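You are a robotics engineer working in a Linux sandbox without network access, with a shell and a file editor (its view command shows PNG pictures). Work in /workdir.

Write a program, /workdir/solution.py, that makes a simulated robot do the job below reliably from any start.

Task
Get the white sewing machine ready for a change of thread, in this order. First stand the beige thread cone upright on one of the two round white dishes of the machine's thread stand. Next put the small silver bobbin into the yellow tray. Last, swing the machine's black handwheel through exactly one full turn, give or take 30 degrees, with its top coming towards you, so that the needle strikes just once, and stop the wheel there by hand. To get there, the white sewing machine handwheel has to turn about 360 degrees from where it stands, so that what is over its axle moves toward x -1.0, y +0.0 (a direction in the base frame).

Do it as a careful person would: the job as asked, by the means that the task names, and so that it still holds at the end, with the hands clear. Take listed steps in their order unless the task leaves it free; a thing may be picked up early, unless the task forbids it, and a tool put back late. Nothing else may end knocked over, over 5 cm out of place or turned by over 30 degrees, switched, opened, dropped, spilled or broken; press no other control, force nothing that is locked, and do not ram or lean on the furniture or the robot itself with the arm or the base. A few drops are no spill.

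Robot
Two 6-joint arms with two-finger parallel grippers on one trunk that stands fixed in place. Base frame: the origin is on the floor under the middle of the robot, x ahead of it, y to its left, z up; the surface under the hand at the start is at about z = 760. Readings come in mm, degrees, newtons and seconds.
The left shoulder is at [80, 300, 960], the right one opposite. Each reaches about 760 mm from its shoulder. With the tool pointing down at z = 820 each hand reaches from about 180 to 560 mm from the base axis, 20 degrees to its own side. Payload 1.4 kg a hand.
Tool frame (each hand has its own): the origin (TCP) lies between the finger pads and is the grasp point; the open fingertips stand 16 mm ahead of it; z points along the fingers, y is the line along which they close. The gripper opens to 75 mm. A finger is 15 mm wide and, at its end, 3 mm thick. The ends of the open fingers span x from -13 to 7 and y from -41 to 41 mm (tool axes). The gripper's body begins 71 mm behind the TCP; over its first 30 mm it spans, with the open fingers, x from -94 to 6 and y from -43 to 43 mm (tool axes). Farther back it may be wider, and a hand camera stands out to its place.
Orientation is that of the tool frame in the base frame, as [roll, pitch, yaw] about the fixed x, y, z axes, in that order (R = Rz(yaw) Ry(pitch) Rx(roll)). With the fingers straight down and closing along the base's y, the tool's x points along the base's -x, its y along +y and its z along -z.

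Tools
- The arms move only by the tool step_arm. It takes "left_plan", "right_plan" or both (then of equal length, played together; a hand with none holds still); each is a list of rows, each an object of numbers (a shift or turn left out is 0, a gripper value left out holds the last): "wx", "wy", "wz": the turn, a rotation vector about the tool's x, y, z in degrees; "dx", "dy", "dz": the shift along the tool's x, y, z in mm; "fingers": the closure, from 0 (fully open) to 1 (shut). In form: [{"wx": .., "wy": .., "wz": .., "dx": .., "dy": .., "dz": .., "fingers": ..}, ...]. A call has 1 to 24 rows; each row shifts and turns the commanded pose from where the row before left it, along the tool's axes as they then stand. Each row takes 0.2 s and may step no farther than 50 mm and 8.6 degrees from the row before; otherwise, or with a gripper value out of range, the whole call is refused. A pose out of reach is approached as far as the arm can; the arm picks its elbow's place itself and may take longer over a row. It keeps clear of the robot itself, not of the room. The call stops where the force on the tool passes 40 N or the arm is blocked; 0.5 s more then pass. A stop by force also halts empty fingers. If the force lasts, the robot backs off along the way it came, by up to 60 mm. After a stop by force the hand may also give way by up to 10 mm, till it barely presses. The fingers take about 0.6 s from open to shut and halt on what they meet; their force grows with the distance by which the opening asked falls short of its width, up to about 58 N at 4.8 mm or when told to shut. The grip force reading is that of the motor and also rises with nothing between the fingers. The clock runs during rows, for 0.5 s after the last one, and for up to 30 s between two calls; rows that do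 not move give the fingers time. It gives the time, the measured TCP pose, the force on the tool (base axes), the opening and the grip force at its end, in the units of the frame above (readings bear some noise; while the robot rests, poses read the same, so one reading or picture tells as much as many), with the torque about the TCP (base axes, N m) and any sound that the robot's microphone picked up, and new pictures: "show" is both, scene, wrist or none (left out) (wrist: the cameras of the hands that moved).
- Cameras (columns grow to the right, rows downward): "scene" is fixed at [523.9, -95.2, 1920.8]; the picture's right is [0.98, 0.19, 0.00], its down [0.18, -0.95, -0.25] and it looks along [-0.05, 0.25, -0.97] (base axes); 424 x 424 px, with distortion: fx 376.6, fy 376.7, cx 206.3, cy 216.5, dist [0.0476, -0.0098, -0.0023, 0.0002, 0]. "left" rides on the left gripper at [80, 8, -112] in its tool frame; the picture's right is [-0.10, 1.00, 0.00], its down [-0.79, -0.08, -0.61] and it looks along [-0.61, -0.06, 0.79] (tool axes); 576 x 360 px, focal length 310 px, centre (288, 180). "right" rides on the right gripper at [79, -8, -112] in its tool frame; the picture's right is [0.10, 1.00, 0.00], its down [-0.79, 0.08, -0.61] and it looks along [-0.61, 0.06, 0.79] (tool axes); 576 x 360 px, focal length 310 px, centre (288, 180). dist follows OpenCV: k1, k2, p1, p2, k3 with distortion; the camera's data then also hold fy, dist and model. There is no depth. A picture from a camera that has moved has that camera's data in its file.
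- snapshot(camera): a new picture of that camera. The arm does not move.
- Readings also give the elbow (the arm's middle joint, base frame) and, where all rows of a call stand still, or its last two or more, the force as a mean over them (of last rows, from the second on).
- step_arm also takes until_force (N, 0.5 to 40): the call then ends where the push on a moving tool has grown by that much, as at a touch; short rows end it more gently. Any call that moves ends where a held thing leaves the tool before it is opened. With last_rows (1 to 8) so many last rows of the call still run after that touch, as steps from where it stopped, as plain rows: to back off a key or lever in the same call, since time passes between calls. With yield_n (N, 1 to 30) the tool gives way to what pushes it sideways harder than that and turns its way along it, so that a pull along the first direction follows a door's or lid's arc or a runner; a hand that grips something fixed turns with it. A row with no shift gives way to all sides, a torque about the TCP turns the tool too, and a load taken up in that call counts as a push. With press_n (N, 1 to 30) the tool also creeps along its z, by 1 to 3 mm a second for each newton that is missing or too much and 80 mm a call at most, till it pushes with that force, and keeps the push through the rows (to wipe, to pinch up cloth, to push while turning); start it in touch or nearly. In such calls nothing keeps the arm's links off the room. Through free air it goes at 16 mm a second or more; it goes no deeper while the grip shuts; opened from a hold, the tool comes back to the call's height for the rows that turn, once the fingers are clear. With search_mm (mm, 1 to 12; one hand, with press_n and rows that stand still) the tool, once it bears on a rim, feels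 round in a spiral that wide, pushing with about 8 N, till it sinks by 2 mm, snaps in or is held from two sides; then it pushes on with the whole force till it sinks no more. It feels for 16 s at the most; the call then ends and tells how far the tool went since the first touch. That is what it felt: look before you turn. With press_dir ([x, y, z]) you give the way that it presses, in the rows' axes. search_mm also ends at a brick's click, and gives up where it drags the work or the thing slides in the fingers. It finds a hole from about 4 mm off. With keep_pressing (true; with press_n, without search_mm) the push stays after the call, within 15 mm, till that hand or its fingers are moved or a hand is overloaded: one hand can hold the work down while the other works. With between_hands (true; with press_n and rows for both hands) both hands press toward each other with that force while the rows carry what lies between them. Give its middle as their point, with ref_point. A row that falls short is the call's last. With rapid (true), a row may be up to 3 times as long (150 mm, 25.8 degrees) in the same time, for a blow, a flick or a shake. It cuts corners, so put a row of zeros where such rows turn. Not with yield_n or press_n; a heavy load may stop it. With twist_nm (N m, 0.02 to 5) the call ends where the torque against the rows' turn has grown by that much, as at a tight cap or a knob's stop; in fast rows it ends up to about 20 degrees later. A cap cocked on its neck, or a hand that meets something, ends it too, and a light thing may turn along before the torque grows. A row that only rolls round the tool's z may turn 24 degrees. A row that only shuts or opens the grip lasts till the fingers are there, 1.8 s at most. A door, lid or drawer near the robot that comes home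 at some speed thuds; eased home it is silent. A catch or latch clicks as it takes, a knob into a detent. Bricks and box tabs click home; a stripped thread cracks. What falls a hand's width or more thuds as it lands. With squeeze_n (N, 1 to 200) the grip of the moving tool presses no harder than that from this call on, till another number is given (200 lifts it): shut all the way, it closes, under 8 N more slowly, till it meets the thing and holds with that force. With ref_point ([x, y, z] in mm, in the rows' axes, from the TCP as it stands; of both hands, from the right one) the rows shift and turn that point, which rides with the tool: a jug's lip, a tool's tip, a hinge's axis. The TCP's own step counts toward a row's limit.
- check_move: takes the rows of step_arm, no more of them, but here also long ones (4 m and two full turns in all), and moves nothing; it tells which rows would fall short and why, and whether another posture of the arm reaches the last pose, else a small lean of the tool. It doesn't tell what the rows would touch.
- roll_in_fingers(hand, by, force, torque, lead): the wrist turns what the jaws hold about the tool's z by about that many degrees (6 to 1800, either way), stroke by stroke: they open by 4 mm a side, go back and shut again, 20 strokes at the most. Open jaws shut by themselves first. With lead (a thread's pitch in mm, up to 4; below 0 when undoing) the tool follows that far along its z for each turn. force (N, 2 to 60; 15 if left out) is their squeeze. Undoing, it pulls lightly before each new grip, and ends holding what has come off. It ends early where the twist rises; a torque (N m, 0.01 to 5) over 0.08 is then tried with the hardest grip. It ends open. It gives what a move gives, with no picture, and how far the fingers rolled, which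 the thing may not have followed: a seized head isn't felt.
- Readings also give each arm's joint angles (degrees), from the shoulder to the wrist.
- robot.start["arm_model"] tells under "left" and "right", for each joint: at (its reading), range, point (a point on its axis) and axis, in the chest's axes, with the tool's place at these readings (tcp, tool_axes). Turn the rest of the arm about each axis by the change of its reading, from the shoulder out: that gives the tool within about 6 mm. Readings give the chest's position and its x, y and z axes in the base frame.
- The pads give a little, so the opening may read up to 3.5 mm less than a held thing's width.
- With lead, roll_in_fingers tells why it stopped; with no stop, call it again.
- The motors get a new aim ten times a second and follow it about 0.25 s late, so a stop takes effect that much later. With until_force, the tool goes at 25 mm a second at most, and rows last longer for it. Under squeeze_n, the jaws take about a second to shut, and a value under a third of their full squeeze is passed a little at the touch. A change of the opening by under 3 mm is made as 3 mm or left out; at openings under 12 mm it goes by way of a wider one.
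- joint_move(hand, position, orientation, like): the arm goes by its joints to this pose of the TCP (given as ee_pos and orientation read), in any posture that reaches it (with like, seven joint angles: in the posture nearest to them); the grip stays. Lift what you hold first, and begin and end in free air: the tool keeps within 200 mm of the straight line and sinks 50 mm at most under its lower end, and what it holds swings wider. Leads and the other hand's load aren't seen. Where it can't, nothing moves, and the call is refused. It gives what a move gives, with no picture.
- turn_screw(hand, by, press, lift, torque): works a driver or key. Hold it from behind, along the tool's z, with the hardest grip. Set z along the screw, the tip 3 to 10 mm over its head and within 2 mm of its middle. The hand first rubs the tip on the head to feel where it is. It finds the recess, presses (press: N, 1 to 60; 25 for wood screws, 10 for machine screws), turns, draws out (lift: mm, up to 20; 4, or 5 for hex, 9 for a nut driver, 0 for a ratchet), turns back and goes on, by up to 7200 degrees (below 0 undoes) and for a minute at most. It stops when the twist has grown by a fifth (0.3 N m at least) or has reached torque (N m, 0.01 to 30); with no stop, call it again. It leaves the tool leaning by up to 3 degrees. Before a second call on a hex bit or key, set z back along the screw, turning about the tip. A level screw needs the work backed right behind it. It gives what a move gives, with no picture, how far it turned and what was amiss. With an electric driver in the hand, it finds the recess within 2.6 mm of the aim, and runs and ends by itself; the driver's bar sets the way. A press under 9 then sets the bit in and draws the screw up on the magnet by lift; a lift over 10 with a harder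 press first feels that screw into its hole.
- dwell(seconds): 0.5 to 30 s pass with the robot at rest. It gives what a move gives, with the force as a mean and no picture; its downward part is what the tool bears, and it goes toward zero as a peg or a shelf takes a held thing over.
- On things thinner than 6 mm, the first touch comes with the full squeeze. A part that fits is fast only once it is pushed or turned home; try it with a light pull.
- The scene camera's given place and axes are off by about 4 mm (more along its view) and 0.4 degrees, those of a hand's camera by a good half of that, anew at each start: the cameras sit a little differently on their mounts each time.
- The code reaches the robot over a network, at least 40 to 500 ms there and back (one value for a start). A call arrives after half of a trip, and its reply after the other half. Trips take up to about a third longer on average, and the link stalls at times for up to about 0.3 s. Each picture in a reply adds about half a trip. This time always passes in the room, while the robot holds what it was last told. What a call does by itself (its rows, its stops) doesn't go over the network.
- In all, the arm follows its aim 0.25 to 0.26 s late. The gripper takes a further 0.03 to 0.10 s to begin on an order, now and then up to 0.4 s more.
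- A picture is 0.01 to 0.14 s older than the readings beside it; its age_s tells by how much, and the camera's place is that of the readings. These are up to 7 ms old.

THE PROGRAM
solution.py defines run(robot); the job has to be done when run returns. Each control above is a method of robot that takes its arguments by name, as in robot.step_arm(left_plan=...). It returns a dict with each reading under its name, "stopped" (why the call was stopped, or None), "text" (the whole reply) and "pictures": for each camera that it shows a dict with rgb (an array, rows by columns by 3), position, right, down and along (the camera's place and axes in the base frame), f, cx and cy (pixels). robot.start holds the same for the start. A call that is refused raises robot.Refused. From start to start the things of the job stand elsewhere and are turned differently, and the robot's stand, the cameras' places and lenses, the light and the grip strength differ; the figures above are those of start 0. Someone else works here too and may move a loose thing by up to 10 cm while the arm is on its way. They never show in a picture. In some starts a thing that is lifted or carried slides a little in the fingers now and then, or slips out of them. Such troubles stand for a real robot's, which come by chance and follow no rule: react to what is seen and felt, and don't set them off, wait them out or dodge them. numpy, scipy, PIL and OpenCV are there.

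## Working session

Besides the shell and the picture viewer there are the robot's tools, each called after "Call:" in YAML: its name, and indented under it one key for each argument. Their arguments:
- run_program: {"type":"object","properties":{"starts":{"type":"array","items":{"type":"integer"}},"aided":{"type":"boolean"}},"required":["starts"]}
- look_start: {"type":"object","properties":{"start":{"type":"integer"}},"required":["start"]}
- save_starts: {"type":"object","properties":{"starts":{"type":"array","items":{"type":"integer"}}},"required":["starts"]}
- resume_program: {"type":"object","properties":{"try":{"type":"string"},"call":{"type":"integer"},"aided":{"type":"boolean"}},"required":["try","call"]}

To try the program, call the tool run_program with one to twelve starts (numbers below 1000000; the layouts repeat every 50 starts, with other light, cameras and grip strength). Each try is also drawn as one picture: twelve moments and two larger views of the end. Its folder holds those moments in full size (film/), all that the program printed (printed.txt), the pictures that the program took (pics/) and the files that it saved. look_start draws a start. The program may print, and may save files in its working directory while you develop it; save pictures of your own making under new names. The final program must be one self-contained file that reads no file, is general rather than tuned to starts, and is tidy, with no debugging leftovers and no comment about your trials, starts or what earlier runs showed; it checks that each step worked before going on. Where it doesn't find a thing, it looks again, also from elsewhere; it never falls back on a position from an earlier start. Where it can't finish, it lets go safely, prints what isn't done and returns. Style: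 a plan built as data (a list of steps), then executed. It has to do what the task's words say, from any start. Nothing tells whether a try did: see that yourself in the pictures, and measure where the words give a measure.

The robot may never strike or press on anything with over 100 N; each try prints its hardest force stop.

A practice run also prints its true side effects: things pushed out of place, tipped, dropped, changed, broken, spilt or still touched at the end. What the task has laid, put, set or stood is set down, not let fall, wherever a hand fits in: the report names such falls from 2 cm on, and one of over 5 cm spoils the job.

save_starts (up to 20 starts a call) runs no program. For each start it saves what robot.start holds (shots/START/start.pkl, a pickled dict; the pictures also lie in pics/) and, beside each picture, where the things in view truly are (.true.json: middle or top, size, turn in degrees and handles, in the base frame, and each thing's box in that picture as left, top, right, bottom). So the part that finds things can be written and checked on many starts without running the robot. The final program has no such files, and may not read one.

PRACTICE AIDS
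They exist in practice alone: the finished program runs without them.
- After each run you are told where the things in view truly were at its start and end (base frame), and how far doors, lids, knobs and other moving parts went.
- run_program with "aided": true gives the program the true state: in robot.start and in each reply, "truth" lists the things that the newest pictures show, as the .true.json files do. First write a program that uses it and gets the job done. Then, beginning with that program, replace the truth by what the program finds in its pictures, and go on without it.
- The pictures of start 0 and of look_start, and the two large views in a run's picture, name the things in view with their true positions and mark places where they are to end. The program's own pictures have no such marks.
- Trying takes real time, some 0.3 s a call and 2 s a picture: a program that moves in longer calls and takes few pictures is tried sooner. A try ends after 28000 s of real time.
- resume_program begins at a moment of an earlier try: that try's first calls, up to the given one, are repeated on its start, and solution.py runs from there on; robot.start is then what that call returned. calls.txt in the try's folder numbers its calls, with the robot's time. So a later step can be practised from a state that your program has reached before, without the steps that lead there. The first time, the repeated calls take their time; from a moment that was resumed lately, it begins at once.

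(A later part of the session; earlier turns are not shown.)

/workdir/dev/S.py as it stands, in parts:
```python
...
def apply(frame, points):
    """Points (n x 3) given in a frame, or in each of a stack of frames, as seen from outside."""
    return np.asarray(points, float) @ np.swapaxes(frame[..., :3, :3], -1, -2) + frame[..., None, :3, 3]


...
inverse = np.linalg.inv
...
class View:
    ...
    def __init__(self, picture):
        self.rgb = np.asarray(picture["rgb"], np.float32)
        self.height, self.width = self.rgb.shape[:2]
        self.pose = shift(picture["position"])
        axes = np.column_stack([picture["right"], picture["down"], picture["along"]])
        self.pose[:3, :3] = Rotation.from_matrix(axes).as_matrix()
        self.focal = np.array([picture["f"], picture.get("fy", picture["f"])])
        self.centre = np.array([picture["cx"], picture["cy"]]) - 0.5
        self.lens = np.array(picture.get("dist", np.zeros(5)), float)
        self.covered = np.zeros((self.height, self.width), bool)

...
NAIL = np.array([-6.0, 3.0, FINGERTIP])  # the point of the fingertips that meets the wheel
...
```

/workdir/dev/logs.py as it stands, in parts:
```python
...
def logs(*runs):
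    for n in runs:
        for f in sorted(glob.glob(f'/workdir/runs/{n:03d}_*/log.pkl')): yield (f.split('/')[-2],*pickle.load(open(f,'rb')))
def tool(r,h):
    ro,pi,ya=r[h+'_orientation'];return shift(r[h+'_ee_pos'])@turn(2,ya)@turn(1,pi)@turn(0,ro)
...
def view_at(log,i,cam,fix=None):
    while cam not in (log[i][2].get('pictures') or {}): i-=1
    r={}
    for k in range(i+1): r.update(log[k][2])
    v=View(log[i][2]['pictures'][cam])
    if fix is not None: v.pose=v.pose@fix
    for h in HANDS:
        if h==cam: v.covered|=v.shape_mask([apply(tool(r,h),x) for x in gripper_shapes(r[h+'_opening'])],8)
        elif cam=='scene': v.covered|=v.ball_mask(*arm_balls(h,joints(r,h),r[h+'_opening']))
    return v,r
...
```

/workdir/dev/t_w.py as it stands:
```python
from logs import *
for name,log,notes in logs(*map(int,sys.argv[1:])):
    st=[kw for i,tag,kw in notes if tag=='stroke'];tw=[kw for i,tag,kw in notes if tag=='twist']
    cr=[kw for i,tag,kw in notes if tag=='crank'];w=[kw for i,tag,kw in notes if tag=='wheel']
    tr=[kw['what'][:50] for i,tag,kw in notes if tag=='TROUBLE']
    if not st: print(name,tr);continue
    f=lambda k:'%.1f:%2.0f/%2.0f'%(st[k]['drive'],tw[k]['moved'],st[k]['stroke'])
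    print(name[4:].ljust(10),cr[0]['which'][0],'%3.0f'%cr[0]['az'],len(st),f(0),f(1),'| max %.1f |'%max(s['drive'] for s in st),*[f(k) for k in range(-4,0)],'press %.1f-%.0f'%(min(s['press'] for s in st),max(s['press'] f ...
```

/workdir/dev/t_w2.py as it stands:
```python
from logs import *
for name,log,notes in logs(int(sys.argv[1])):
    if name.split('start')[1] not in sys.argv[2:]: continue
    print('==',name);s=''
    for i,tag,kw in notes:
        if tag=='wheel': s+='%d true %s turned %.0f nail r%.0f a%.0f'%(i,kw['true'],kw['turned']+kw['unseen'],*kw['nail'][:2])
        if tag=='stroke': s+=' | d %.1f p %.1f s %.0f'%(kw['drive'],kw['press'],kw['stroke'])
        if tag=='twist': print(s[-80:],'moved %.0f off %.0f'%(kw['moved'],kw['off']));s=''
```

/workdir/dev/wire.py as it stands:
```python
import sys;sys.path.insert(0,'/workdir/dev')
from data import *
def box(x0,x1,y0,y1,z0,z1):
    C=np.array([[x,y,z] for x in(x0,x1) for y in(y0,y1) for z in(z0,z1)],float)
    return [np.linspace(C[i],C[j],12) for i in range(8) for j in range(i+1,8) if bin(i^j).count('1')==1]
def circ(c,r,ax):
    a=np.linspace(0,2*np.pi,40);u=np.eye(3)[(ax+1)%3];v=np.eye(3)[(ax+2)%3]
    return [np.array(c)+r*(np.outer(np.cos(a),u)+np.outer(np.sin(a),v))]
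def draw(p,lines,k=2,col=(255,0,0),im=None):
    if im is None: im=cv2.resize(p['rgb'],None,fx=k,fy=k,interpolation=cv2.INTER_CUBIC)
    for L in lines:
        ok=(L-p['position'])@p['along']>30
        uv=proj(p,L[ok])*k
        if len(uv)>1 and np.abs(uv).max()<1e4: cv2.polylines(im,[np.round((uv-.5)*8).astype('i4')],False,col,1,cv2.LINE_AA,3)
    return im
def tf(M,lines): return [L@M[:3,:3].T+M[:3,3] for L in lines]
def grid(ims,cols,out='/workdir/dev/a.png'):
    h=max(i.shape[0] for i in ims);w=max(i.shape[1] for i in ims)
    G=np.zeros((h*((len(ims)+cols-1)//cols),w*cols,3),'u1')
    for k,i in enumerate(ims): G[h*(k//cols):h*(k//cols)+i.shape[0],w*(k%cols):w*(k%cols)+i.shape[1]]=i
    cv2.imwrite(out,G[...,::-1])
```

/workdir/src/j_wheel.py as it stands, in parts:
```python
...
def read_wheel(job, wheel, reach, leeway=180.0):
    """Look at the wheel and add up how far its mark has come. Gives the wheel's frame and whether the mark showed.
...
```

```bash
cd /workdir/dev; python t_w.py 67; python t_w2.py 67 441 392 425
```

```text
start392   r  60 15 2.3:15/25 2.7:23/25 | max 3.4 | 2.6:24/25 2.6:24/25 2.7:46/25 1.9:18/ 7 press 7.5-10 off 71 end 365 [364.7] ['the fingertips have slid from their place on the w']
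start425   r  65 14 2.3: 9/25 2.9:18/25 | max 3.7 | 2.9:23/25 2.9:26/25 2.9:32/25 2.6:46/17 press 7.5-9 off 74 end 362 [363.2] []
start441   r  60 19 2.3:15/25 2.7:22/25 | max 3.3 | 2.1: 9/ 7 2.4: 0/ 7 2.4: 6/ 7 2.7: 0/ 7 press 7.5-10 off 78 end 352 [352.2] ['the fingertips have slid from their place on the w', 'stopped in row 3 (right hand): the arm was blocked']
== 067_start392
turned -2 nail r39 a28115 true [-1.1] turned -3 nail r37 a279 | d 2.3 p 7.5 s 25 moved 15 off 71
17 true [9.5] turned 8 nail r39 a295 | d 2.7 p 7.5 s 25 moved 23 off 70
19 true [29.9] turned 28 nail r43 a318 | d 2.8 p 7.5 s 25 moved 18 off 71
21 true [50.1] turned 49 nail r47 a336 | d 3.0 p 7.5 s 25 moved 21 off 69
23 true [78.7] turned 75 nail r52 a357 | d 3.2 p 7.5 s 25 moved 21 off 68
25 true [109.4] turned 104 nail r55 a18 | d 3.4 p 7.5 s 25 moved 27 off 63
27 true [145.3] turned 137 nail r54 a44 | d 3.3 p 7.5 s 25 moved 43 off 48
29 true [194.7] turned 174 nail r56 a87 | d 2.6 p 9.5 s 25 moved 23 off 44
31 true [219.7] turned 197 nail r57 a111 | d 2.6 p 9.5 s 25 moved 10 off 4
ned 218 nail r38 a13852 true [231.1] turned 218 nail r38 a137 | d 2.3 p 9.0 s 25 moved 22 off 34
54 true [249.0] turned 240 nail r37 a159 | d 2.4 p 9.0 s 25 moved 21 off 38
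56 true [266.7] turned 260 nail r37 a179 | d 2.6 p 9.0 s 25 moved 24 off 48
58 true [287.3] turned 269 nail r36 a204 | d 2.6 p 10.3 s 25 moved 24 off 67
60 true [307.9] turned 293 nail r36 a227 | d 2.7 p 9.0 s 25 moved 46 off 64
62 true [348.0] turned 346 nail r38 a273 | d 1.9 p 9.6 s 7 moved 18 off 68
== 067_start425
 turned -2 nail r39 a27217 true [0.0] turned -2 nail r35 a268 | d 2.3 p 8.2 s 25 moved 9 off 74
19 true [5.2] turned 3 nail r35 a277 | d 2.9 p 7.5 s 25 moved 18 off 74
21 true [21.4] turned 19 nail r36 a295 | d 3.2 p 7.5 s 25 moved 22 off 72
23 true [41.3] turned 40 nail r37 a317 | d 3.3 p 7.5 s 25 moved 22 off 70
25 true [63.3] turned 61 nail r38 a339 | d 3.4 p 7.5 s 25 moved 22 off 68
27 true [90.1] turned 87 nail r41 a2 | d 3.5 p 7.5 s 25 moved 21 off 68
29 true [118.3] turned 115 nail r41 a23 | d 3.7 p 7.5 s 25 moved 30 off 62
31 true [152.3] turned 146 nail r41 a53 | d 3.5 p 9.0 s 25 moved 43 off 52
33 true [197.0] turned 189 nail r45 a96 | d 2.8 p 9.0 s 25 moved 24 off 36
35 true [219.7] turned 213 nail r47 a119 | d 2.8 p 9.0 s 25 moved 24 off 29
37 true [244.1] turned 237 nail r47 a144 | d 2.9 p 9.0 s 25 moved 23 off 30
39 true [267.4] turned 260 nail r46 a167 | d 2.9 p 9.0 s 25 moved 26 off 40
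41 true [292.6] turned 286 nail r44 a193 | d 2.9 p 9.0 s 25 moved 32 off 53
43 true [322.3] turned 319 nail r42 a225 | d 2.6 p 9.0 s 17 moved 46 off 53
== 067_start441
turned -2 nail r38 a27116 true [-0.9] turned -2 nail r39 a275 | d 2.3 p 7.5 s 25 moved 15 off 72
18 true [9.2] turned 8 nail r39 a289 | d 2.7 p 7.5 s 25 moved 22 off 72
20 true [26.7] turned 26 nail r41 a311 | d 2.8 p 7.5 s 25 moved 24 off 70
22 true [48.9] turned 49 nail r45 a334 | d 2.9 p 7.5 s 25 moved 21 off 69
24 true [75.9] turned 75 nail r49 a356 | d 3.1 p 7.5 s 25 moved 21 off 67
26 true [103.2] turned 101 nail r52 a17 | d 3.2 p 7.5 s 25 moved 24 off 64
28 true [135.3] turned 131 nail r52 a41 | d 3.3 p 7.5 s 25 moved 41 off 48
30 true [181.0] turned 174 nail r56 a82 | d 2.6 p 9.0 s 25 moved 27 off 42
32 true [210.4] turned 201 nail r59 a109 | d 2.5 p 9.0 s 25 moved 14 off 4
ned 226 nail r37 a14054 true [238.7] turned 226 nail r36 a142 | d 2.3 p 9.0 s 25 moved 18 off 34
56 true [256.6] turned 244 nail r35 a160 | d 2.6 p 9.0 s 25 moved 19 off 37
58 true [275.9] turned 263 nail r32 a179 | d 2.8 p 9.0 s 25 moved 23 off 45
60 true [296.6] turned 286 nail r28 a202 | d 2.9 p 9.0 s 25 moved 32 off 57
62 true [322.0] turned 317 nail r24 a233 | d 2.7 p 9.0 s 17 moved 28 off 66
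64 true [343.2] turned 341 nail r22 a262 | d 2.2 p 9.4 s 8 moved 9 off 71
66 true [348.1] turned 346 nail r21 a271 | d 2.1 p 9.7 s 7 moved 0 off 76
68 true [348.2] turned 346 nail r21 a271 | d 2.4 p 9.5 s 7 moved 6 off 76
70 true [351.7] turned 350 nail r21 a278 | d 2.4 p 9.3 s 7 moved 0 off 78
```

```bash
cd /workdir/dev; cat > t_ctr.py <<'E'
from logs import *
out=[]
for name,log,notes in logs(*range(30,68)):
    ns=[n for n in notes if n[1] in('wheel','stroke','crank','TROUBLE')]
    k=0
    while k<len(ns):
        if ns[k][1]=='crank': cr=ns[k][2]
        if ns[k][1]=='stroke' and k>=3 and ns[k-2][1]=='wheel' and ns[k-3][1]=='wheel':
            far,near,on=ns[k-3],ns[k-2],ns[k-1];h=on[2]['hand'];pts=[];j=k-1
            while j<len(ns) and ns[j][1] in('wheel','stroke'):
                if ns[j][1]=='wheel' and abs(ns[j][2]['nail'][2])<.1:
                    r={}
                    for m in range(ns[j][0]+1): r.update(log[m][2])
                    pts.append(apply(tool(r,h),[NAIL])[0])
                j+=1
            if len(pts)>=7 and far[2]['seen'] is not None and near[2]['seen'] is not None:
                W=near[2]['seen'];P=apply(inverse(W),np.array(pts[:11]))
                A=np.column_stack([2*P[:,0],2*P[:,2],np.ones(len(P))]);s=np.linalg.lstsq(A,P[:,0]**2+P[:,2]**2,rcond=None)[0]
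                R=np.sqrt(s[2]+s[0]**2+s[1]**2);y=P[0,1]
                def est(n,fix):
                    if n[2]['seen'] is None: return np.full(3,np.nan)
                    c=apply(inverse(W),[n[2]['seen'][:3,3]])[0];e=apply(inverse(W),[log[n[0]][2]['pictures'][h]['position']])[0]
                    return c+(c-e)*(y-c[1])/(c[1]-e[1])*fix
                E=[est(far,0),est(near,0),est(far,1),est(near,1),est(on,1)]
                errs=[(e[0]-s[0],e[2]-s[1]) for e in E]
                out.append((cr['az'],h,name,R,P[0],errs,[R-np.hypot(P[0,0]-e[0],P[0,2]-e[2]) for e in E]))
            k=j;continue
        k+=1
print('az hand name R | radius error by far, near, far+y, near+y, on+y | x errs')
for az,h,name,R,P0,errs,re in sorted(out,key=lambda o:o[:3]):
    print('%3.0f'%az,h[0],name.replace('start','').ljust(9),'R%3.0f a%4.0f y%3.0f'%(R,np.degrees(np.arctan2(-P0[0],P0[2])),P0[1]),'|',*['%3.0f'%x for x in re],'|',*['%3.0f,%3.0f '%e for e in errs])
E
python t_ctr.py
```

```text
az hand name R | radius error by far, near, far+y, near+y, on+y | x errs
 50 l 066_392   R 40 a  91 y  1 |  -2   4   1   3   9 |   2,  5   -3, -0   -0,  4   -2,  0   -8, -0 
 50 l 066_403   R 45 a  89 y  6 |  -2   5  -3  -1   2 |   1,  9   -6, -0    2, 10    0,  2   -2,  4 
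 50 l 066_425   R 50 a 102 y  6 |  -1  10  -6   4   6 |   1,  9   -9,  5    5, 11   -4,  8   -5,  7 
 50 l 066_441   R 44 a 126 y  5 |  -2   7  -4   2  12 |  -2,  8   -9,  3    0,  9   -5,  6  -13, -1 
 55 r 065_403   R 36 a  94 y  0 |  -4  -2  -3  -3   5 |   4,  2    3, -0    3,  1    3,  0   -6,  4 
 60 l 032_200   R 36 a  88 y  1 |  -2  -1   0  -3   3 |   2,  2    2, -4   -0,  2    3, -3   -3, -0 
 60 r 032_241   R 34 a  89 y -0 |  -9  -5  -9  -5   2 |   9,  2    5,  3    9,  2    5,  3   -1,  2 
 60 r 032_241   R 47 a -72 y -0 |  10   6  11   5   1 |  13, -7    7, -5   13, -6    7, -6    2, -5 
 60 r 062_1342  R 39 a  96 y -2 |   0  -3   2  -1   4 |   0,  8    3,  9   -1,  6    2,  8   -4,  7 
 60 r 062_1342  R 42 a -56 y -1 |   2   3   2   2  -1 |   6, -7    6, -6    6, -6    6, -6    2, -6 
 60 r 065_392   R 37 a  93 y  4 |  -6  -2  -6  -5   3 |   6,  5    3,  1    6,  5    5,  2   -3,  2 
 60 r 065_392   R 40 a  -2 y  0 |   1  -2   1  -2  -3 |  -0,  1    4, -3   -1,  0    4, -3   -1, -3 
 60 r 065_441   R 36 a  90 y  4 |  -8  -5  -8  -8  -0 |   8,  5    6,  2    8,  5    8,  4    0,  6 
 60 r 065_442   R 39 a 100 y  3 |   1  -2   1  -4   7 |  -0,  2    3,  4   -0,  3    5,  6   -6,  3 
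 60 r 065_492   R 47 a  96 y  6 |   4   7   2   2   8 |  -1,  2   -4,  3    0,  3   -0,  7   -6,  6 
 60 r 067_392   R 55 a -81 y  5 |  16  18  16  19  11 |  10, 13   13,  6   11, 13   14,  8    6,  8 
 60 r 067_392   R 39 a 137 y  2 |  -3   2  -5  -0   4 |   4,  0    1, -3    5,  2    2, -2   -5, -1 
 60 r 067_441   R 56 a -85 y  3 |  18  18  20  18 nan |  12, 12   12, 11   14, 13   13, 12  nan,nan 
 65 r 032_203   R 39 a  89 y  2 |  -4  -1  -5  -2   4 |   5,  3    2,  5    6,  4    4,  6   -3,  5 
 65 r 039_1042  R 47 a  93 y  8 |  -0   4  -2  -1   4 |   3,  0   -1, -3    4,  1    4,  2   -2,  3 
 65 r 064_1392  R 40 a  94 y -2 |   2  -1   3   1   6 |  -1,  7    2,  8   -2,  6    1,  7   -4,  5 
 65 r 065_425   R 38 a  88 y  1 |  -2  -1  -2  -2   3 |   2, -5    2, -3    3, -4    3, -3   -3, -4 
 65 r 067_425   R 41 a -92 y  5 |   4   6   5   6   0 |   3, -5    5,  2    4, -5    5,  4   -1,  4 
 70 r 062_1142  R 37 a  96 y  0 |  -3  -3  -4  -4   1 |   5,  5    5,  5    5,  6    5,  6    1,  5 
 80 r 032_240   R 38 a  88 y -3 |  -1  -1  -1  -0   2 |   2,  1    2,  2    1,  0    1,  1   -2,  1 
 85 r 032_206   R 39 a  93 y  1 |  -2  -1  -3  -1   1 |   3,  4    2,  4    3,  5    2,  5   -1,  3 
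 90 r 032_239   R 36 a  90 y -1 |  -4  -4  -4  -4  -2 |   4, -1    4, -0    4, -2    4, -0    2, -1 
 90 r 032_243   R 36 a  95 y -1 |  -8  -5  -8  -5  -3 |   8, -1    4,  1    8, -1    4,  0    2,  1 
 90 r 032_245   R 33 a  88 y -4 |  -9  -5  -8  -5  -3 |   8,  4    5,  3    7,  2    4,  1    3,  2 
 90 r 033_251   R 34 a  82 y -5 |  -6  -5  -5  -5  -3 |   5, -3    5, -2    4, -4    4, -3    2, -3 
 90 r 033_252   R 35 a  92 y -5 |  -6  -4  -5  -4  -1 |   6,  0    4,  2    4, -2    4,  0    2,  0 
 90 r 033_254   R 34 a  93 y -5 | -10  -8 -10  -7  -6 |  10, -2    8,  2   10, -2    7,  0    6,  1 
 90 r 033_255   R 37 a  93 y -6 |  -3  -5  -2  -4  -2 |   3,  4    4,  4    2,  3    3,  2    2,  2 
 90 r 033_257   R 40 a  94 y -8 |  -1  -3   0  -1   1 |   1,  7    3,  6    0,  4    2,  2   -0,  2 
 90 r 033_259   R 35 a  91 y -2 |  -9  -5  -8  -5  -3 |   9, -2    6,  2    9, -2    5,  1    3,  2 
 90 r 033_260   R 37 a  89 y -1 |  -2  -3  -1  -3  -1 |   2, -1    3, -1    1, -2    3, -1    1, -2 
 90 r 048_1217  R 31 a  91 y -2 |  -9  -6  -9  -5  -3 |   9, -2    6,  0    9, -2    6, -1    3,  1 
```

```bash
cd /workdir; ls; ls dev; cat src/j_wheel.py
```

```text
__pycache__
dev
pics
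runs
shots
solution.py
src
start0
S.py
__pycache__
a.png
b.png
build.py
cache.pkl
data.py
fallback_027.py
final_038.py
final_043.py
final_044.py
final_045.py
final_057.py
final_063.py
harness.py
j_wheel_lagchoice.py
kin.py
lib0.py
logs.py
m0.png
m12.png
m24.png
m36.png
m48.png
mont.py
rows255.pkl
src_v1
src_v2
src_v3
src_v4
src_v5
src_v6
src_v7
src_v8
t_1108.py
t_1108b.py
t_1158.py
t_1158b.py
t_1392.py
t_blk.py
t_blk2.py
t_blk3.py
t_bob.py
t_bob2.py
t_bv.py
t_cache.py
t_cn.py
t_cone.py
t_cone2.py
t_crank.py
t_ctr.py
t_dbg.py
t_dist.py
t_dn.py
t_fing.py
t_fric.py
t_j.py
t_lag.py
t_lie.py
t_lie2.py
t_m2.py
t_machine.py
t_mv.py
t_need.py
t_off.py
t_op.py
t_pic.py
t_pin.py
t_plan.py
t_r2.py
t_raw.py
t_reach.py
t_scene.py
t_sl.py
t_str.py
t_sum.py
t_tab.py
t_things.py
t_tilt.py
t_tip.py
t_tips.py
t_tr2.py
t_tr3.py
t_tr4.py
t_tr5.py
t_tray.py
t_w.py
t_w2.py
t_w3.py
t_wheel0.py
t_wr.py
t_wr2.py
t_wv.py
tab.py
wire.py
x1.py
x_cone.py
x_fault.py
x_lay.py
x_lead.py
x_look.py
x_slid.py
x_slid2.py
x_swing.py
x_wheel.py


# ---------------------------------------------------------------- the handwheel
# The shut fingertips press on the wheel's face, a quarter turn from its white mark, and take it round like a crank.

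FULL_TURN, CLOSE_ENOUGH = 360.0, 24.0
CRANK_RADIUS, CRANK_LEAD, CRANK_PRESS = 38.0, -90.0, 9.0
MOST_LAG, MOST_BEND = 78.0, 14.0         # how far the command may be shifted and turned from the springy arm's tool
WIND_UP = 20.0                           # degrees of the wheel that a newton of drive may store in the arm
NAIL = np.array([-6.0, 3.0, FINGERTIP])  # the point of the fingertips that meets the wheel


def crank_poses(wheel, slant, angles, gap, radius=CRANK_RADIUS):
    return wheel @ shift(spoke(np.asarray(angles, float), radius) - (0, gap, 0)) @ slant @ shift(-NAIL)


def crank_pushes(wheel, angles, press, drive):
    return ((0, press, 0) + spoke(angles + 90, drive)) @ wheel[:3, :3].T


def nail_place(arm, wheel):
    """The angle, gap and radius at which the fingertips are before the wheel's face."""
    x, y, z = apply(inverse(wheel) @ arm.pose, [NAIL])[0]
    return np.degrees(np.arctan2(-x, z)), -y, np.hypot(x, z)


def choose_crank(job, wheel):
    """The hand, and its orientation in the wheel's frame, that go round most easily and give least under the push."""
    azimuths, dips = combinations(np.arange(45.0, 116.0, 5.0), np.arange(0.0, 31.0, 5.0))
    slants = aim(azimuths, dips)
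    angles = np.arange(0.0, 360.0, 45.0)
    pressing = crank_poses(wheel, slants[:, None], angles, -12.0, CRANK_RADIUS + 14)
    poses = np.concatenate([pressing, crank_poses(wheel, slants[:, None], angles, 60.0)], axis=1)
    options = []
    for hand in HANDS:
        ease = job.rig.room_now().ease(hand, poses, 0.0, touching=("wheel", "machine"))
        joints = solve_joints(hand, pressing)
        commands = tool_pose(hand, joints + spring(hand, joints, crank_pushes(wheel, angles, CRANK_PRESS, 3.0)))
        lags = np.nan_to_num(length((commands - pressing)[..., :3, 3])).max(axis=1)
        scores = (np.minimum(ease, 0.7) - 0.01 * np.abs(azimuths - 90) - 0.012 * np.abs(dips - 9)
                  - 0.0 * ramp(lags, MOST_LAG - 15, MOST_LAG))
        options.append((scores.max(), hand, np.argmax(scores)))
    score, hand, best = max(options)
    job.note("crank", score=score, which=hand, az=azimuths[best], dip=dips[best])  # DEV
    if score < -0.6:
        raise Trouble("neither arm reaches the wheel")
    return hand, slants[best]


def read_wheel(job, wheel, reach, leeway=180.0):
    """Look at the wheel and add up how far its mark has come. Gives the wheel's frame and whether the mark showed.

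    A mark counts if, within the leeway, it has come no farther than the fingertips have.
    """
    view = job.rig.look(job.arm.hand)
    seen = sight_wheel(view, wheel, reach)
    mark = None if seen is None else find_mark(view, seen)
    odds = 0.0 if mark is None or job.mark is None else wrap(mark - job.mark - job.unseen / 2)
    marked = mark is not None and abs(odds) <= abs(job.unseen) / 2 + leeway
    if marked:
        job.mark, job.turned, job.unseen = mark, job.turned + job.unseen / 2 + odds, 0.0
    nail = apply(inverse(wheel) @ job.arm.pose, [NAIL])[0]  # DEV
    job.note("wheel", wheel=wheel, seen=seen, mark=mark, turned=job.turned, unseen=job.unseen, true=[x["now"] for x in job.rig.readings.get("truth", []) if "handwheel" in x["name"]], nail=[np.hypot(nail[0], nail[2]), np.degrees(np.arctan2(-nail[0], nail[2])) % 360, nail[1]])  # DEV
    return wheel if seen is None else seen, marked


def turn_left(job):
    return FULL_TURN - job.turned - job.unseen


def face_wheel(job, wheel, slant):
    """Hold the hand before the wheel where its camera sees the mark, and give the wheel's frame."""
    for angle, gap in ((90.0, 70.0), (180.0, 70.0), (270.0, 70.0), (90.0, 40.0), (0.0, 90.0)):
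        job.arm.travel(crank_poses(wheel, slant, angle, gap))
        job.arm.settle(4.0)
        wheel, marked = read_wheel(job, wheel, 36.0)
        if marked:
            return wheel
    raise Trouble("the wheel's mark does not show")


def stroke_wheel(job, wheel, slant, stroke, press, drive):
    """Take the wheel on from where the fingertips are; tells by how many degrees they followed."""
    arm = job.arm
    angle, gap, radius = nail_place(arm, wheel)
    if gap < -22 or not 12 < radius < WHEEL_RADIUS + 8:
        raise Trouble("the fingertips have slid from their place on the wheel")
    angles = angle + np.linspace(0, stroke, 6)
    path = solve_joints(arm.hand, crank_poses(wheel, slant, angles, gap, radius), 12.0)
    for eased in np.linspace(press, max(7.5, 1.6 * drive), 12):
        pushes = crank_pushes(wheel, angles, eased, np.sign(stroke) * drive)
        lag = inverse(arm.pose) @ tool_pose(arm.hand, path + spring(arm.hand, path, pushes))[-1]
        if length(lag[:3, 3]) < MOST_LAG and length(rotvec_of(lag)) < MOST_BEND:
            break
    job.note("stroke", drive=drive, press=eased, stroke=stroke, bend=length(rotvec_of(lag)), lag=length(lag[:3, 3]))  # DEV
    try:
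        arm.follow(path, 6.0, pushes)
    finally:
        followed = wrap(nail_place(arm, wheel)[0] - angle)
        job.unseen += followed
    job.note("twist", moved=followed, twist=length(rotvec_of(inverse(arm.pose) @ arm.command)), off=length((arm.pose - arm.command)[:3, 3]))  # DEV
    return followed


def crank(job, wheel, slant):
    """Take the wheel round to the end of its turn, hold it still there and lift off.

    The drive grows where the fingertips fall short of a stroke, the press where the mark falls short of them.
    The turn ends where it began, so toward the end the drive comes back to what it took there, lest the wheel jump.
    """
    arm, seat, way = job.arm, job.mark + CRANK_LEAD, np.sign(turn_left(job))
    press, drive, end_drive, whole = CRANK_PRESS, 2.3, 2.3, abs(turn_left(job))
    arm.slide(crank_poses(wheel, slant, seat, 20.0), 20.0)
    arm.settle()
    wheel = read_wheel(job, wheel, 12.0, 30.0)[0]
    arm.slide(crank_poses(wheel, slant, seat, -4.0))
    arm.rest(press * wheel[:3, 1])
    for _ in range(50):
        expected = way * turn_left(job)
        read_wheel(job, wheel @ shift([0, -nail_place(arm, wheel)[1], 0]), 9.0, 45.0)
        left = way * turn_left(job)
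        if left < 8:
            break
        press = np.clip(press + 0.08 * (left - expected), max(CRANK_PRESS, 1.6 * drive), 16.0)
        stroke = np.clip(0.4 * left, 7.0, 25.0)
        spare = (left - stroke) / WIND_UP
        drive = min(drive, end_drive + spare)
        shortfall = stroke - way * stroke_wheel(job, wheel, slant, way * stroke, press, drive)
        drive = np.clip(drive + 0.04 * shortfall, 0.0, 9.0)
        end_drive = drive if left > whole - 15 else max(end_drive, drive - spare)
    arm.rest(CRANK_PRESS * wheel[:3, 1])
    arm.slide(arm.aimed, push=np.zeros(3))
    arm.slide(shift(-30 * wheel[:3, 1]) @ arm.aimed)


def turn_wheel(job):
    wheel = job.rig.machine @ shift(WHEEL_FACE)
    hand, slant = choose_crank(job, wheel)
    job.use(hand).fingers(0.0, 15.0)
    wheel = face_wheel(job, wheel, slant)
    if not wheel_has_turned(job):
        crank(job, wheel, slant)
        face_wheel(job, wheel, slant)


def wheel_has_turned(job):
    return job.unseen == 0 and abs(turn_left(job)) < CLOSE_ENOUGH
```

```bash
cd /workdir; cat dev/t_ctr.py; cat dev/x_wheel.py; grep -n "def sight_wheel" -A48 src/*.py | head -120; cat src/k_run.py
```

```text
from logs import *
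out=[]
for name,log,notes in logs(*range(30,68)):
    ns=[n for n in notes if n[1] in('wheel','stroke','crank','TROUBLE')]
    k=0
    while k<len(ns):
        if ns[k][1]=='crank': cr=ns[k][2]
        if ns[k][1]=='stroke' and k>=3 and ns[k-2][1]=='wheel' and ns[k-3][1]=='wheel':
            far,near,on=ns[k-3],ns[k-2],ns[k-1];h=on[2]['hand'];pts=[];j=k-1
            while j<len(ns) and ns[j][1] in('wheel','stroke'):
                if ns[j][1]=='wheel' and abs(ns[j][2]['nail'][2])<.1:
                    r={}
                    for m in range(ns[j][0]+1): r.update(log[m][2])
                    pts.append(apply(tool(r,h),[NAIL])[0])
                j+=1
            if len(pts)>=7 and far[2]['seen'] is not None and near[2]['seen'] is not None:
                W=near[2]['seen'];P=apply(inverse(W),np.array(pts[:11]))
                A=np.column_stack([2*P[:,0],2*P[:,2],np.ones(len(P))]);s=np.linalg.lstsq(A,P[:,0]**2+P[:,2]**2,rcond=None)[0]
                R=np.sqrt(s[2]+s[0]**2+s[1]**2);y=P[0,1]
                def est(n,fix):
                    if n[2]['seen'] is None: return np.full(3,np.nan)
                    c=apply(inverse(W),[n[2]['seen'][:3,3]])[0];e=apply(inverse(W),[log[n[0]][2]['pictures'][h]['position']])[0]
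                    return c+(c-e)*(y-c[1])/(c[1]-e[1])*fix
                E=[est(far,0),est(near,0),est(far,1),est(near,1),est(on,1)]
                errs=[(e[0]-s[0],e[2]-s[1]) for e in E]
                out.append((cr['az'],h,name,R,P[0],errs,[R-np.hypot(P[0,0]-e[0],P[0,2]-e[2]) for e in E]))
            k=j;continue
        k+=1
print('az hand name R | radius error by far, near, far+y, near+y, on+y | x errs')
for az,h,name,R,P0,errs,re in sorted(out,key=lambda o:o[:3]):
    print('%3.0f'%az,h[0],name.replace('start','').ljust(9),'R%3.0f a%4.0f y%3.0f'%(R,np.degrees(np.arctan2(-P0[0],P0[2])),P0[1]),'|',*['%3.0f'%x for x in re],'|',*['%3.0f,%3.0f '%e for e in errs])

PLAN = [PLAN[0], PLAN[-1]._replace(tries=2)]
src/d_find.py:227:def sight_wheel(view, guess, reach):
src/d_find.py-228-    """The frame of the wheel's face, no farther than `reach` from the guess; None if it does not show."""
src/d_find.py-229-    steps = np.arange(-reach, reach + 0.1, 3.0)
src/d_find.py-230-    poses = guess @ shift(np.column_stack(combinations(steps, steps[::2], steps)))
src/d_find.py-231-
src/d_find.py-232-    def lightness(radius):
src/d_find.py-233-        return ramp(view.values("light", apply(poses, ring((0, 3, 0), radius, 24, axis=1)), 0.37), 0.25, 0.55).mean(axis=1)
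src/d_find.py-234-
src/d_find.py-235-    pose = poses[np.argmax(lightness(WHEEL_RADIUS + 6) - lightness(WHEEL_RADIUS - 5) - lightness(WHEEL_RADIUS - 20))]
src/d_find.py-236-    pose, share = fit_thing(view, WHEEL_PARTS, pose, (reach / 3, reach / 4, reach / 3, 1, 0.1, 1), (10, 7, 5, 3, 2))
src/d_find.py-237-    return shift(pose[:3, 3] - guess[:3, 3]) @ guess if share > 0.6 else None
src/d_find.py-238-
src/d_find.py-239-
src/d_find.py-240-def spoke(angles, radii):
src/d_find.py-241-    """Points on the wheel's face; the angle runs from its top toward the operator."""
src/d_find.py-242-    angles = np.radians(angles)
src/d_find.py-243-    return np.stack([-radii * np.sin(angles), 0 * radii * angles, radii * np.cos(angles)], axis=-1)
src/d_find.py-244-
src/d_find.py-245-
src/d_find.py-246-def find_mark(view, wheel):
src/d_find.py-247-    """The angle of the white mark on the wheel's face, or None."""
src/d_find.py-248-    angles = np.arange(0.0, 360.0)
src/d_find.py-249-    pixels = view.project(apply(wheel, spoke(angles[:, None], np.arange(29.0, 47.0, 2.0)) - (0, 1, 0)))
src/d_find.py-250-    shown, light = view.shows(pixels), sample(view.channels["light"], pixels)
src/d_find.py-251-    flanks = [(np.roll(shown, k, axis=0), np.roll(light, k, axis=0)) for k in (-13, 13)]
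src/d_find.py-252-    shown = shown & flanks[0][0] & flanks[1][0]
src/d_find.py-253-    contrast = (shown * ramp(light - np.maximum(flanks[0][1], flanks[1][1]), 0.15, 0.45)).sum(axis=1)
src/d_find.py-254-    contrast = ndimage.gaussian_filter1d(contrast / np.maximum(shown.sum(axis=1), 4), 3.0, mode="wrap")
src/d_find.py-255-    return angles[np.argmax(contrast)] if contrast.max() > 0.45 else None
src/d_find.py-256-
src/d_find.py-257-
src/d_find.py-258-def fingertip_offset(view, tool, opening):
src/d_find.py-259-    """The shift of a hand camera that puts the fingertips where its picture shows them; zero unless they show well."""
src/d_find.py-260-    tips = apply(tool, [(4.5, side * (opening / 2 + 2.3), FINGERTIP) for side in (-1, 1)])
src/d_find.py-261-    misses = []
src/d_find.py-262-    for column, row in view.project(tips):
src/d_find.py-263-        left, top = int(column) - 18, int(row) - 18
src/d_find.py-264-        window = view.channels["light"][top:top + 37, left:left + 37]
src/d_find.py-265-        ground, finger = np.median(window[:4]), window[-4:].min()
src/d_find.py-266-        if window[:4].min() < 0.75 * ground or finger > 0.5 * ground:
src/d_find.py-267-            return np.zeros(3)
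src/d_find.py-268-        rows, columns = np.nonzero(window < (ground + finger) / 2)
src/d_find.py-269-        misses.append((left + columns[rows <= rows.min() + 2].mean() - column, top + rows.min() - row))
src/d_find.py-270-    agreed = np.ptp(misses, axis=0).max() < 9
src/d_find.py-271-    return agreed * np.append(-np.mean(misses, axis=0), 0) / view.scale(tips).mean()


# ---------------------------------------------------------------- the plan

Step = namedtuple("Step", "name actions is_done tries")

PLAN = [Step("find the sewing machine", (locate_machine,), lambda job: job.rig.room is not None, 3),
        Step("pick up the thread cone", (let_go, take_cone), lambda job: holds_cone_well(job) or cone_stands_on_dish(job), 10),
        Step("stand the cone on a dish", (stand_cone, survey), cone_stands_on_dish, 7),
        Step("pick up the bobbin", (take_bobbin,), lambda job: job.held == "bobbin" or job.bobbin_laid, 14),
        Step("lay the bobbin in the tray", (lay_bobbin, survey), lambda job: job.bobbin_laid, 6),
        Step("turn the handwheel once", (turn_wheel, survey), wheel_has_turned, 8)]


def back_off(job):
    """After trouble, take the hand back into free air and look at the table again.

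    A cone that may have slid, or may drag on the table, is put down to be taken afresh.
    Over one that has slipped out, the fingers open first, so that they do not hook its tip.
    """
    arm, had = job.arm, job.held
    if arm is None:
        return
    arm.rest()
    if had:
        job.rig.call("dwell", seconds=1.5)
    if had and arm.opening < 6:
        job.give_up(None)
    if job.held == "cone" and (barely_lifted(job) or not holds_cone_well(job)):
        let_go(job)
    elif not job.held and (had == "cone" or 6 < arm.opening < 50):
        arm.fingers(WIDEST)
    if arm.refuge is not None:
        arm.slide(arm.refuge)
    glance(job)
    survey(job)


def attempt(job, name, *actions):
    try:
        for action in actions:
            action(job)
    except (Trouble, ValueError) as trouble:
        job.note("TROUBLE", name=name, what=str(trouble))  # DEV
        __import__("traceback").print_exc() if isinstance(trouble, ValueError) else None  # DEV
        print(f"{name}: {trouble}")
        return False
    return True


def steps_left(job):
    """The plan from its first step whose result does not hold."""
    return next((PLAN[number:] for number, step in enumerate(PLAN) if not step.is_done(job)), [])


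def run(robot):
    job, tries = Job(robot), Counter()
    while left := steps_left(job):
        step = left[0]
        tries[step.name] += 1
        if tries[step.name] > step.tries:
            break
        if not attempt(job, step.name, *step.actions):
            attempt(job, "back off", back_off)
    if job.rig.room is not None:
        attempt(job, "let go", let_go)
        attempt(job, "take the hands away", park_arms)
    print("Not done: " + "; ".join(step.name for step in left if not step.is_done(job)) if left else "Done.")
```

```bash
cd /workdir; cat dev/t_w.py; cat dev/t_w2.py; ls runs | tail -8; diff dev/j_wheel_lagchoice.py src/j_wheel.py
```

```text
from logs import *
for name,log,notes in logs(*map(int,sys.argv[1:])):
    st=[kw for i,tag,kw in notes if tag=='stroke'];tw=[kw for i,tag,kw in notes if tag=='twist']
    cr=[kw for i,tag,kw in notes if tag=='crank'];w=[kw for i,tag,kw in notes if tag=='wheel']
    tr=[kw['what'][:50] for i,tag,kw in notes if tag=='TROUBLE']
    if not st: print(name,tr);continue
    f=lambda k:'%.1f:%2.0f/%2.0f'%(st[k]['drive'],tw[k]['moved'],st[k]['stroke'])
    print(name[4:].ljust(10),cr[0]['which'][0],'%3.0f'%cr[0]['az'],len(st),f(0),f(1),'| max %.1f |'%max(s['drive'] for s in st),*[f(k) for k in range(-4,0)],'press %.1f-%.0f'%(min(s['press'] for s in st),max(s['press'] for s in st)),'off %.0f'%max(t['off'] for t in tw),'end %.0f'%w[-1]['turned'],w[-1]['true'],tr)
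from logs import *
for name,log,notes in logs(int(sys.argv[1])):
    if name.split('start')[1] not in sys.argv[2:]: continue
    print('==',name);s=''
    for i,tag,kw in notes:
        if tag=='wheel': s+='%d true %s turned %.0f nail r%.0f a%.0f'%(i,kw['true'],kw['turned']+kw['unseen'],*kw['nail'][:2])
        if tag=='stroke': s+=' | d %.1f p %.1f s %.0f'%(kw['drive'],kw['press'],kw['stroke'])
        if tag=='twist': print(s[-80:],'moved %.0f off %.0f'%(kw['moved'],kw['off']));s=''
065_start492
066_start392
066_start403
066_start425
066_start441
067_start392
067_start425
067_start441
41c41
<                   - 0.5 * ramp(lags, MOST_LAG - 15, MOST_LAG))
---
>                   - 0.0 * ramp(lags, MOST_LAG - 15, MOST_LAG))
```

```bash
cd /workdir/dev; python t_ctr.py 2>&1 | awk 'NR==1 || $1<=70' | cut -c1-130 | head -70
```

```text
az hand name R | radius error by far, near, far+y, near+y, on+y | x errs
 50 l 066_392   R 40 a  91 y  1 |  -2   4   1   3   9 |   2,  5   -3, -0   -0,  4   -2,  0   -8, -0 
 50 l 066_403   R 45 a  89 y  6 |  -2   5  -3  -1   2 |   1,  9   -6, -0    2, 10    0,  2   -2,  4 
 50 l 066_425   R 50 a 102 y  6 |  -1  10  -6   4   6 |   1,  9   -9,  5    5, 11   -4,  8   -5,  7 
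 50 l 066_441   R 44 a 126 y  5 |  -2   7  -4   2  12 |  -2,  8   -9,  3    0,  9   -5,  6  -13, -1 
 55 r 065_403   R 36 a  94 y  0 |  -4  -2  -3  -3   5 |   4,  2    3, -0    3,  1    3,  0   -6,  4 
 60 l 032_200   R 36 a  88 y  1 |  -2  -1   0  -3   3 |   2,  2    2, -4   -0,  2    3, -3   -3, -0 
 60 r 032_241   R 34 a  89 y -0 |  -9  -5  -9  -5   2 |   9,  2    5,  3    9,  2    5,  3   -1,  2 
 60 r 032_241   R 47 a -72 y -0 |  10   6  11   5   1 |  13, -7    7, -5   13, -6    7, -6    2, -5 
 60 r 062_1342  R 39 a  96 y -2 |   0  -3   2  -1   4 |   0,  8    3,  9   -1,  6    2,  8   -4,  7 
 60 r 062_1342  R 42 a -56 y -1 |   2   3   2   2  -1 |   6, -7    6, -6    6, -6    6, -6    2, -6 
 60 r 065_392   R 37 a  93 y  4 |  -6  -2  -6  -5   3 |   6,  5    3,  1    6,  5    5,  2   -3,  2 
 60 r 065_392   R 40 a  -2 y  0 |   1  -2   1  -2  -3 |  -0,  1    4, -3   -1,  0    4, -3   -1, -3 
 60 r 065_441   R 36 a  90 y  4 |  -8  -5  -8  -8  -0 |   8,  5    6,  2    8,  5    8,  4    0,  6 
 60 r 065_442   R 39 a 100 y  3 |   1  -2   1  -4   7 |  -0,  2    3,  4   -0,  3    5,  6   -6,  3 
 60 r 065_492   R 47 a  96 y  6 |   4   7   2   2   8 |  -1,  2   -4,  3    0,  3   -0,  7   -6,  6 
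 60 r 067_392   R 55 a -81 y  5 |  16  18  16  19  11 |  10, 13   13,  6   11, 13   14,  8    6,  8 
 60 r 067_392   R 39 a 137 y  2 |  -3   2  -5  -0   4 |   4,  0    1, -3    5,  2    2, -2   -5, -1 
 60 r 067_441   R 56 a -85 y  3 |  18  18  20  18 nan |  12, 12   12, 11   14, 13   13, 12  nan,nan 
 65 r 032_203   R 39 a  89 y  2 |  -4  -1  -5  -2   4 |   5,  3    2,  5    6,  4    4,  6   -3,  5 
 65 r 039_1042  R 47 a  93 y  8 |  -0   4  -2  -1   4 |   3,  0   -1, -3    4,  1    4,  2   -2,  3 
 65 r 064_1392  R 40 a  94 y -2 |   2  -1   3   1   6 |  -1,  7    2,  8   -2,  6    1,  7   -4,  5 
 65 r 065_425   R 38 a  88 y  1 |  -2  -1  -2  -2   3 |   2, -5    2, -3    3, -4    3, -3   -3, -4 
 65 r 067_425   R 41 a -92 y  5 |   4   6   5   6   0 |   3, -5    5,  2    4, -5    5,  4   -1,  4 
 70 r 062_1142  R 37 a  96 y  0 |  -3  -3  -4  -4   1 |   5,  5    5,  5    5,  6    5,  6    1,  5 
```

```bash
cd /workdir/dev; cat >> t_ctr.py <<'E'
import collections
G=collections.defaultdict(list)
for az,h,name,R,P0,errs,re in out:
    a=np.degrees(np.arctan2(-P0[0],P0[2]))
    if 60<a<130: G[(h,int(az//20*20))].append(re[:2]+[(re[0]+re[1])/2,R])
for k,v in sorted(G.items()):
    v=np.array(v);print('#',k,len(v),'mean',np.nanmean(v,0).round(1),'sd',np.nanstd(v,0).round(1),'max',np.nanmax(v,0).round(0),'min',np.nanmin(v,0).round(0))
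E
python t_ctr.py | grep '^#'
```

```text
# ('left', 40) 4 mean [-1.5  6.7  2.6 44.9] sd [0.2 2.2 1.2 3.6] max [-1. 10.  4. 50.] min [-2.  4.  1. 40.]
# ('left', 60) 1 mean [-1.8 -1.4 -1.6 36.2] sd [0. 0. 0. 0.] max [-2. -1. -2. 36.] min [-2. -1. -2. 36.]
# ('right', 40) 1 mean [-4.3 -2.4 -3.3 36. ] sd [0. 0. 0. 0.] max [-4. -2. -3. 36.] min [-4. -2. -3. 36.]
# ('right', 60) 11 mean [-2.3 -1.2 -1.8 39.3] sd [3.9 3.3 3.4 3.9] max [ 4.  7.  5. 47.] min [-9. -5. -7. 34.]
# ('right', 80) 13 mean [-5.3 -4.3 -4.8 35.6] sd [3.2 1.8 2.4 2.5] max [-1. -1. -1. 40.] min [-10.  -8.  -9.  31.]
```

```bash
cd /workdir; cp dev/j_wheel_lagchoice.py src/j_wheel.py
python - <<'E'
p='src/j_wheel.py';s=open(p).read()
s=s.replace("    wheel = read_wheel(job, wheel, 12.0, 30.0)[0]\n","    wheel = (wheel + read_wheel(job, wheel, 12.0, 30.0)[0]) / 2\n")
open(p,'w').write(s)
E
python dev/build.py dev dev/x_wheel.py; cd dev; python t_lag.py 2>&1 | tail -30
```

```text
485.0 -99.0 -90.0 [15]  | l --- | r sc 0.53 ease 0.75 az 80 dip 15 lag 48 bend 9.8
485.0 51.0 -90.0 [13]  | l --- | r sc 0.69 ease 0.78 az 90 dip 10 lag 47 bend 8.8
485.0 101.0 -90.0 [1, 2, 5, 7, 12, 14, 18, 20, 21, 23, 26, 29, 30, 32, 34, 36, 39, 44, 46, 48]  | l --- | r sc 0.69 ease 1.00 az 90 dip 10 lag 50 bend 9.1
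535.0 -49.0 -90.0 [6, 27, 40]  | l --- | r sc 0.59 ease 0.71 az 80 dip 10 lag 51 bend 9.7
535.0 51.0 -90.0 [4, 9, 10, 11, 17, 19, 28, 33, 35, 37, 43, 47]  | l --- | r sc 0.69 ease 0.73 az 90 dip 10 lag 53 bend 9.1
535.0 251.0 -90.0 [3, 25, 41, 42]  | l sc 0.04 ease 0.46 az 50 dip 10 lag 54 bend 12.7 | r sc 0.35 ease 0.76 az 60 dip 5 lag 83 bend 12.8
535.0 351.0 -90.0 [0, 16, 22, 24]  | l sc 0.33 ease 0.72 az 60 dip 15 lag 55 bend 11.9 | r ---
551.0 -535.0 -180.0 [49]  | l --- | r sc 0.69 ease 1.00 az 90 dip 10 lag 52 bend 10.7
697.0 -60.0 -135.0 [8, 31, 38, 45]  | l --- | r sc 0.69 ease 1.00 az 90 dip 10 lag 62 bend 11.1
485.0 -99.0 {'score': np.float64(0.528), 'which': 'right', 'az': np.float64(80.0), 'dip': np.float64(15.0)}
485.0 51.0 {'score': np.float64(0.688), 'which': 'right', 'az': np.float64(90.0), 'dip': np.float64(10.0)}
485.0 101.0 {'score': np.float64(0.688), 'which': 'right', 'az': np.float64(90.0), 'dip': np.float64(10.0)}
535.0 -49.0 {'score': np.float64(0.588), 'which': 'right', 'az': np.float64(80.0), 'dip': np.float64(10.0)}
535.0 51.0 {'score': np.float64(0.688), 'which': 'right', 'az': np.float64(90.0), 'dip': np.float64(10.0)}
535.0 251.0 {'score': np.float64(0.043299520647719816), 'which': 'left', 'az': np.float64(50.0), 'dip': np.float64(10.0)}
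535.0 351.0 {'score': np.float64(0.32799999999999996), 'which': 'left', 'az': np.float64(60.0), 'dip': np.float64(15.0)}
551.0 -535.0 {'score': np.float64(0.688), 'which': 'right', 'az': np.float64(90.0), 'dip': np.float64(10.0)}
697.0 -60.0 {'score': np.float64(0.688), 'which': 'right', 'az': np.float64(90.0), 'dip': np.float64(10.0)}
```

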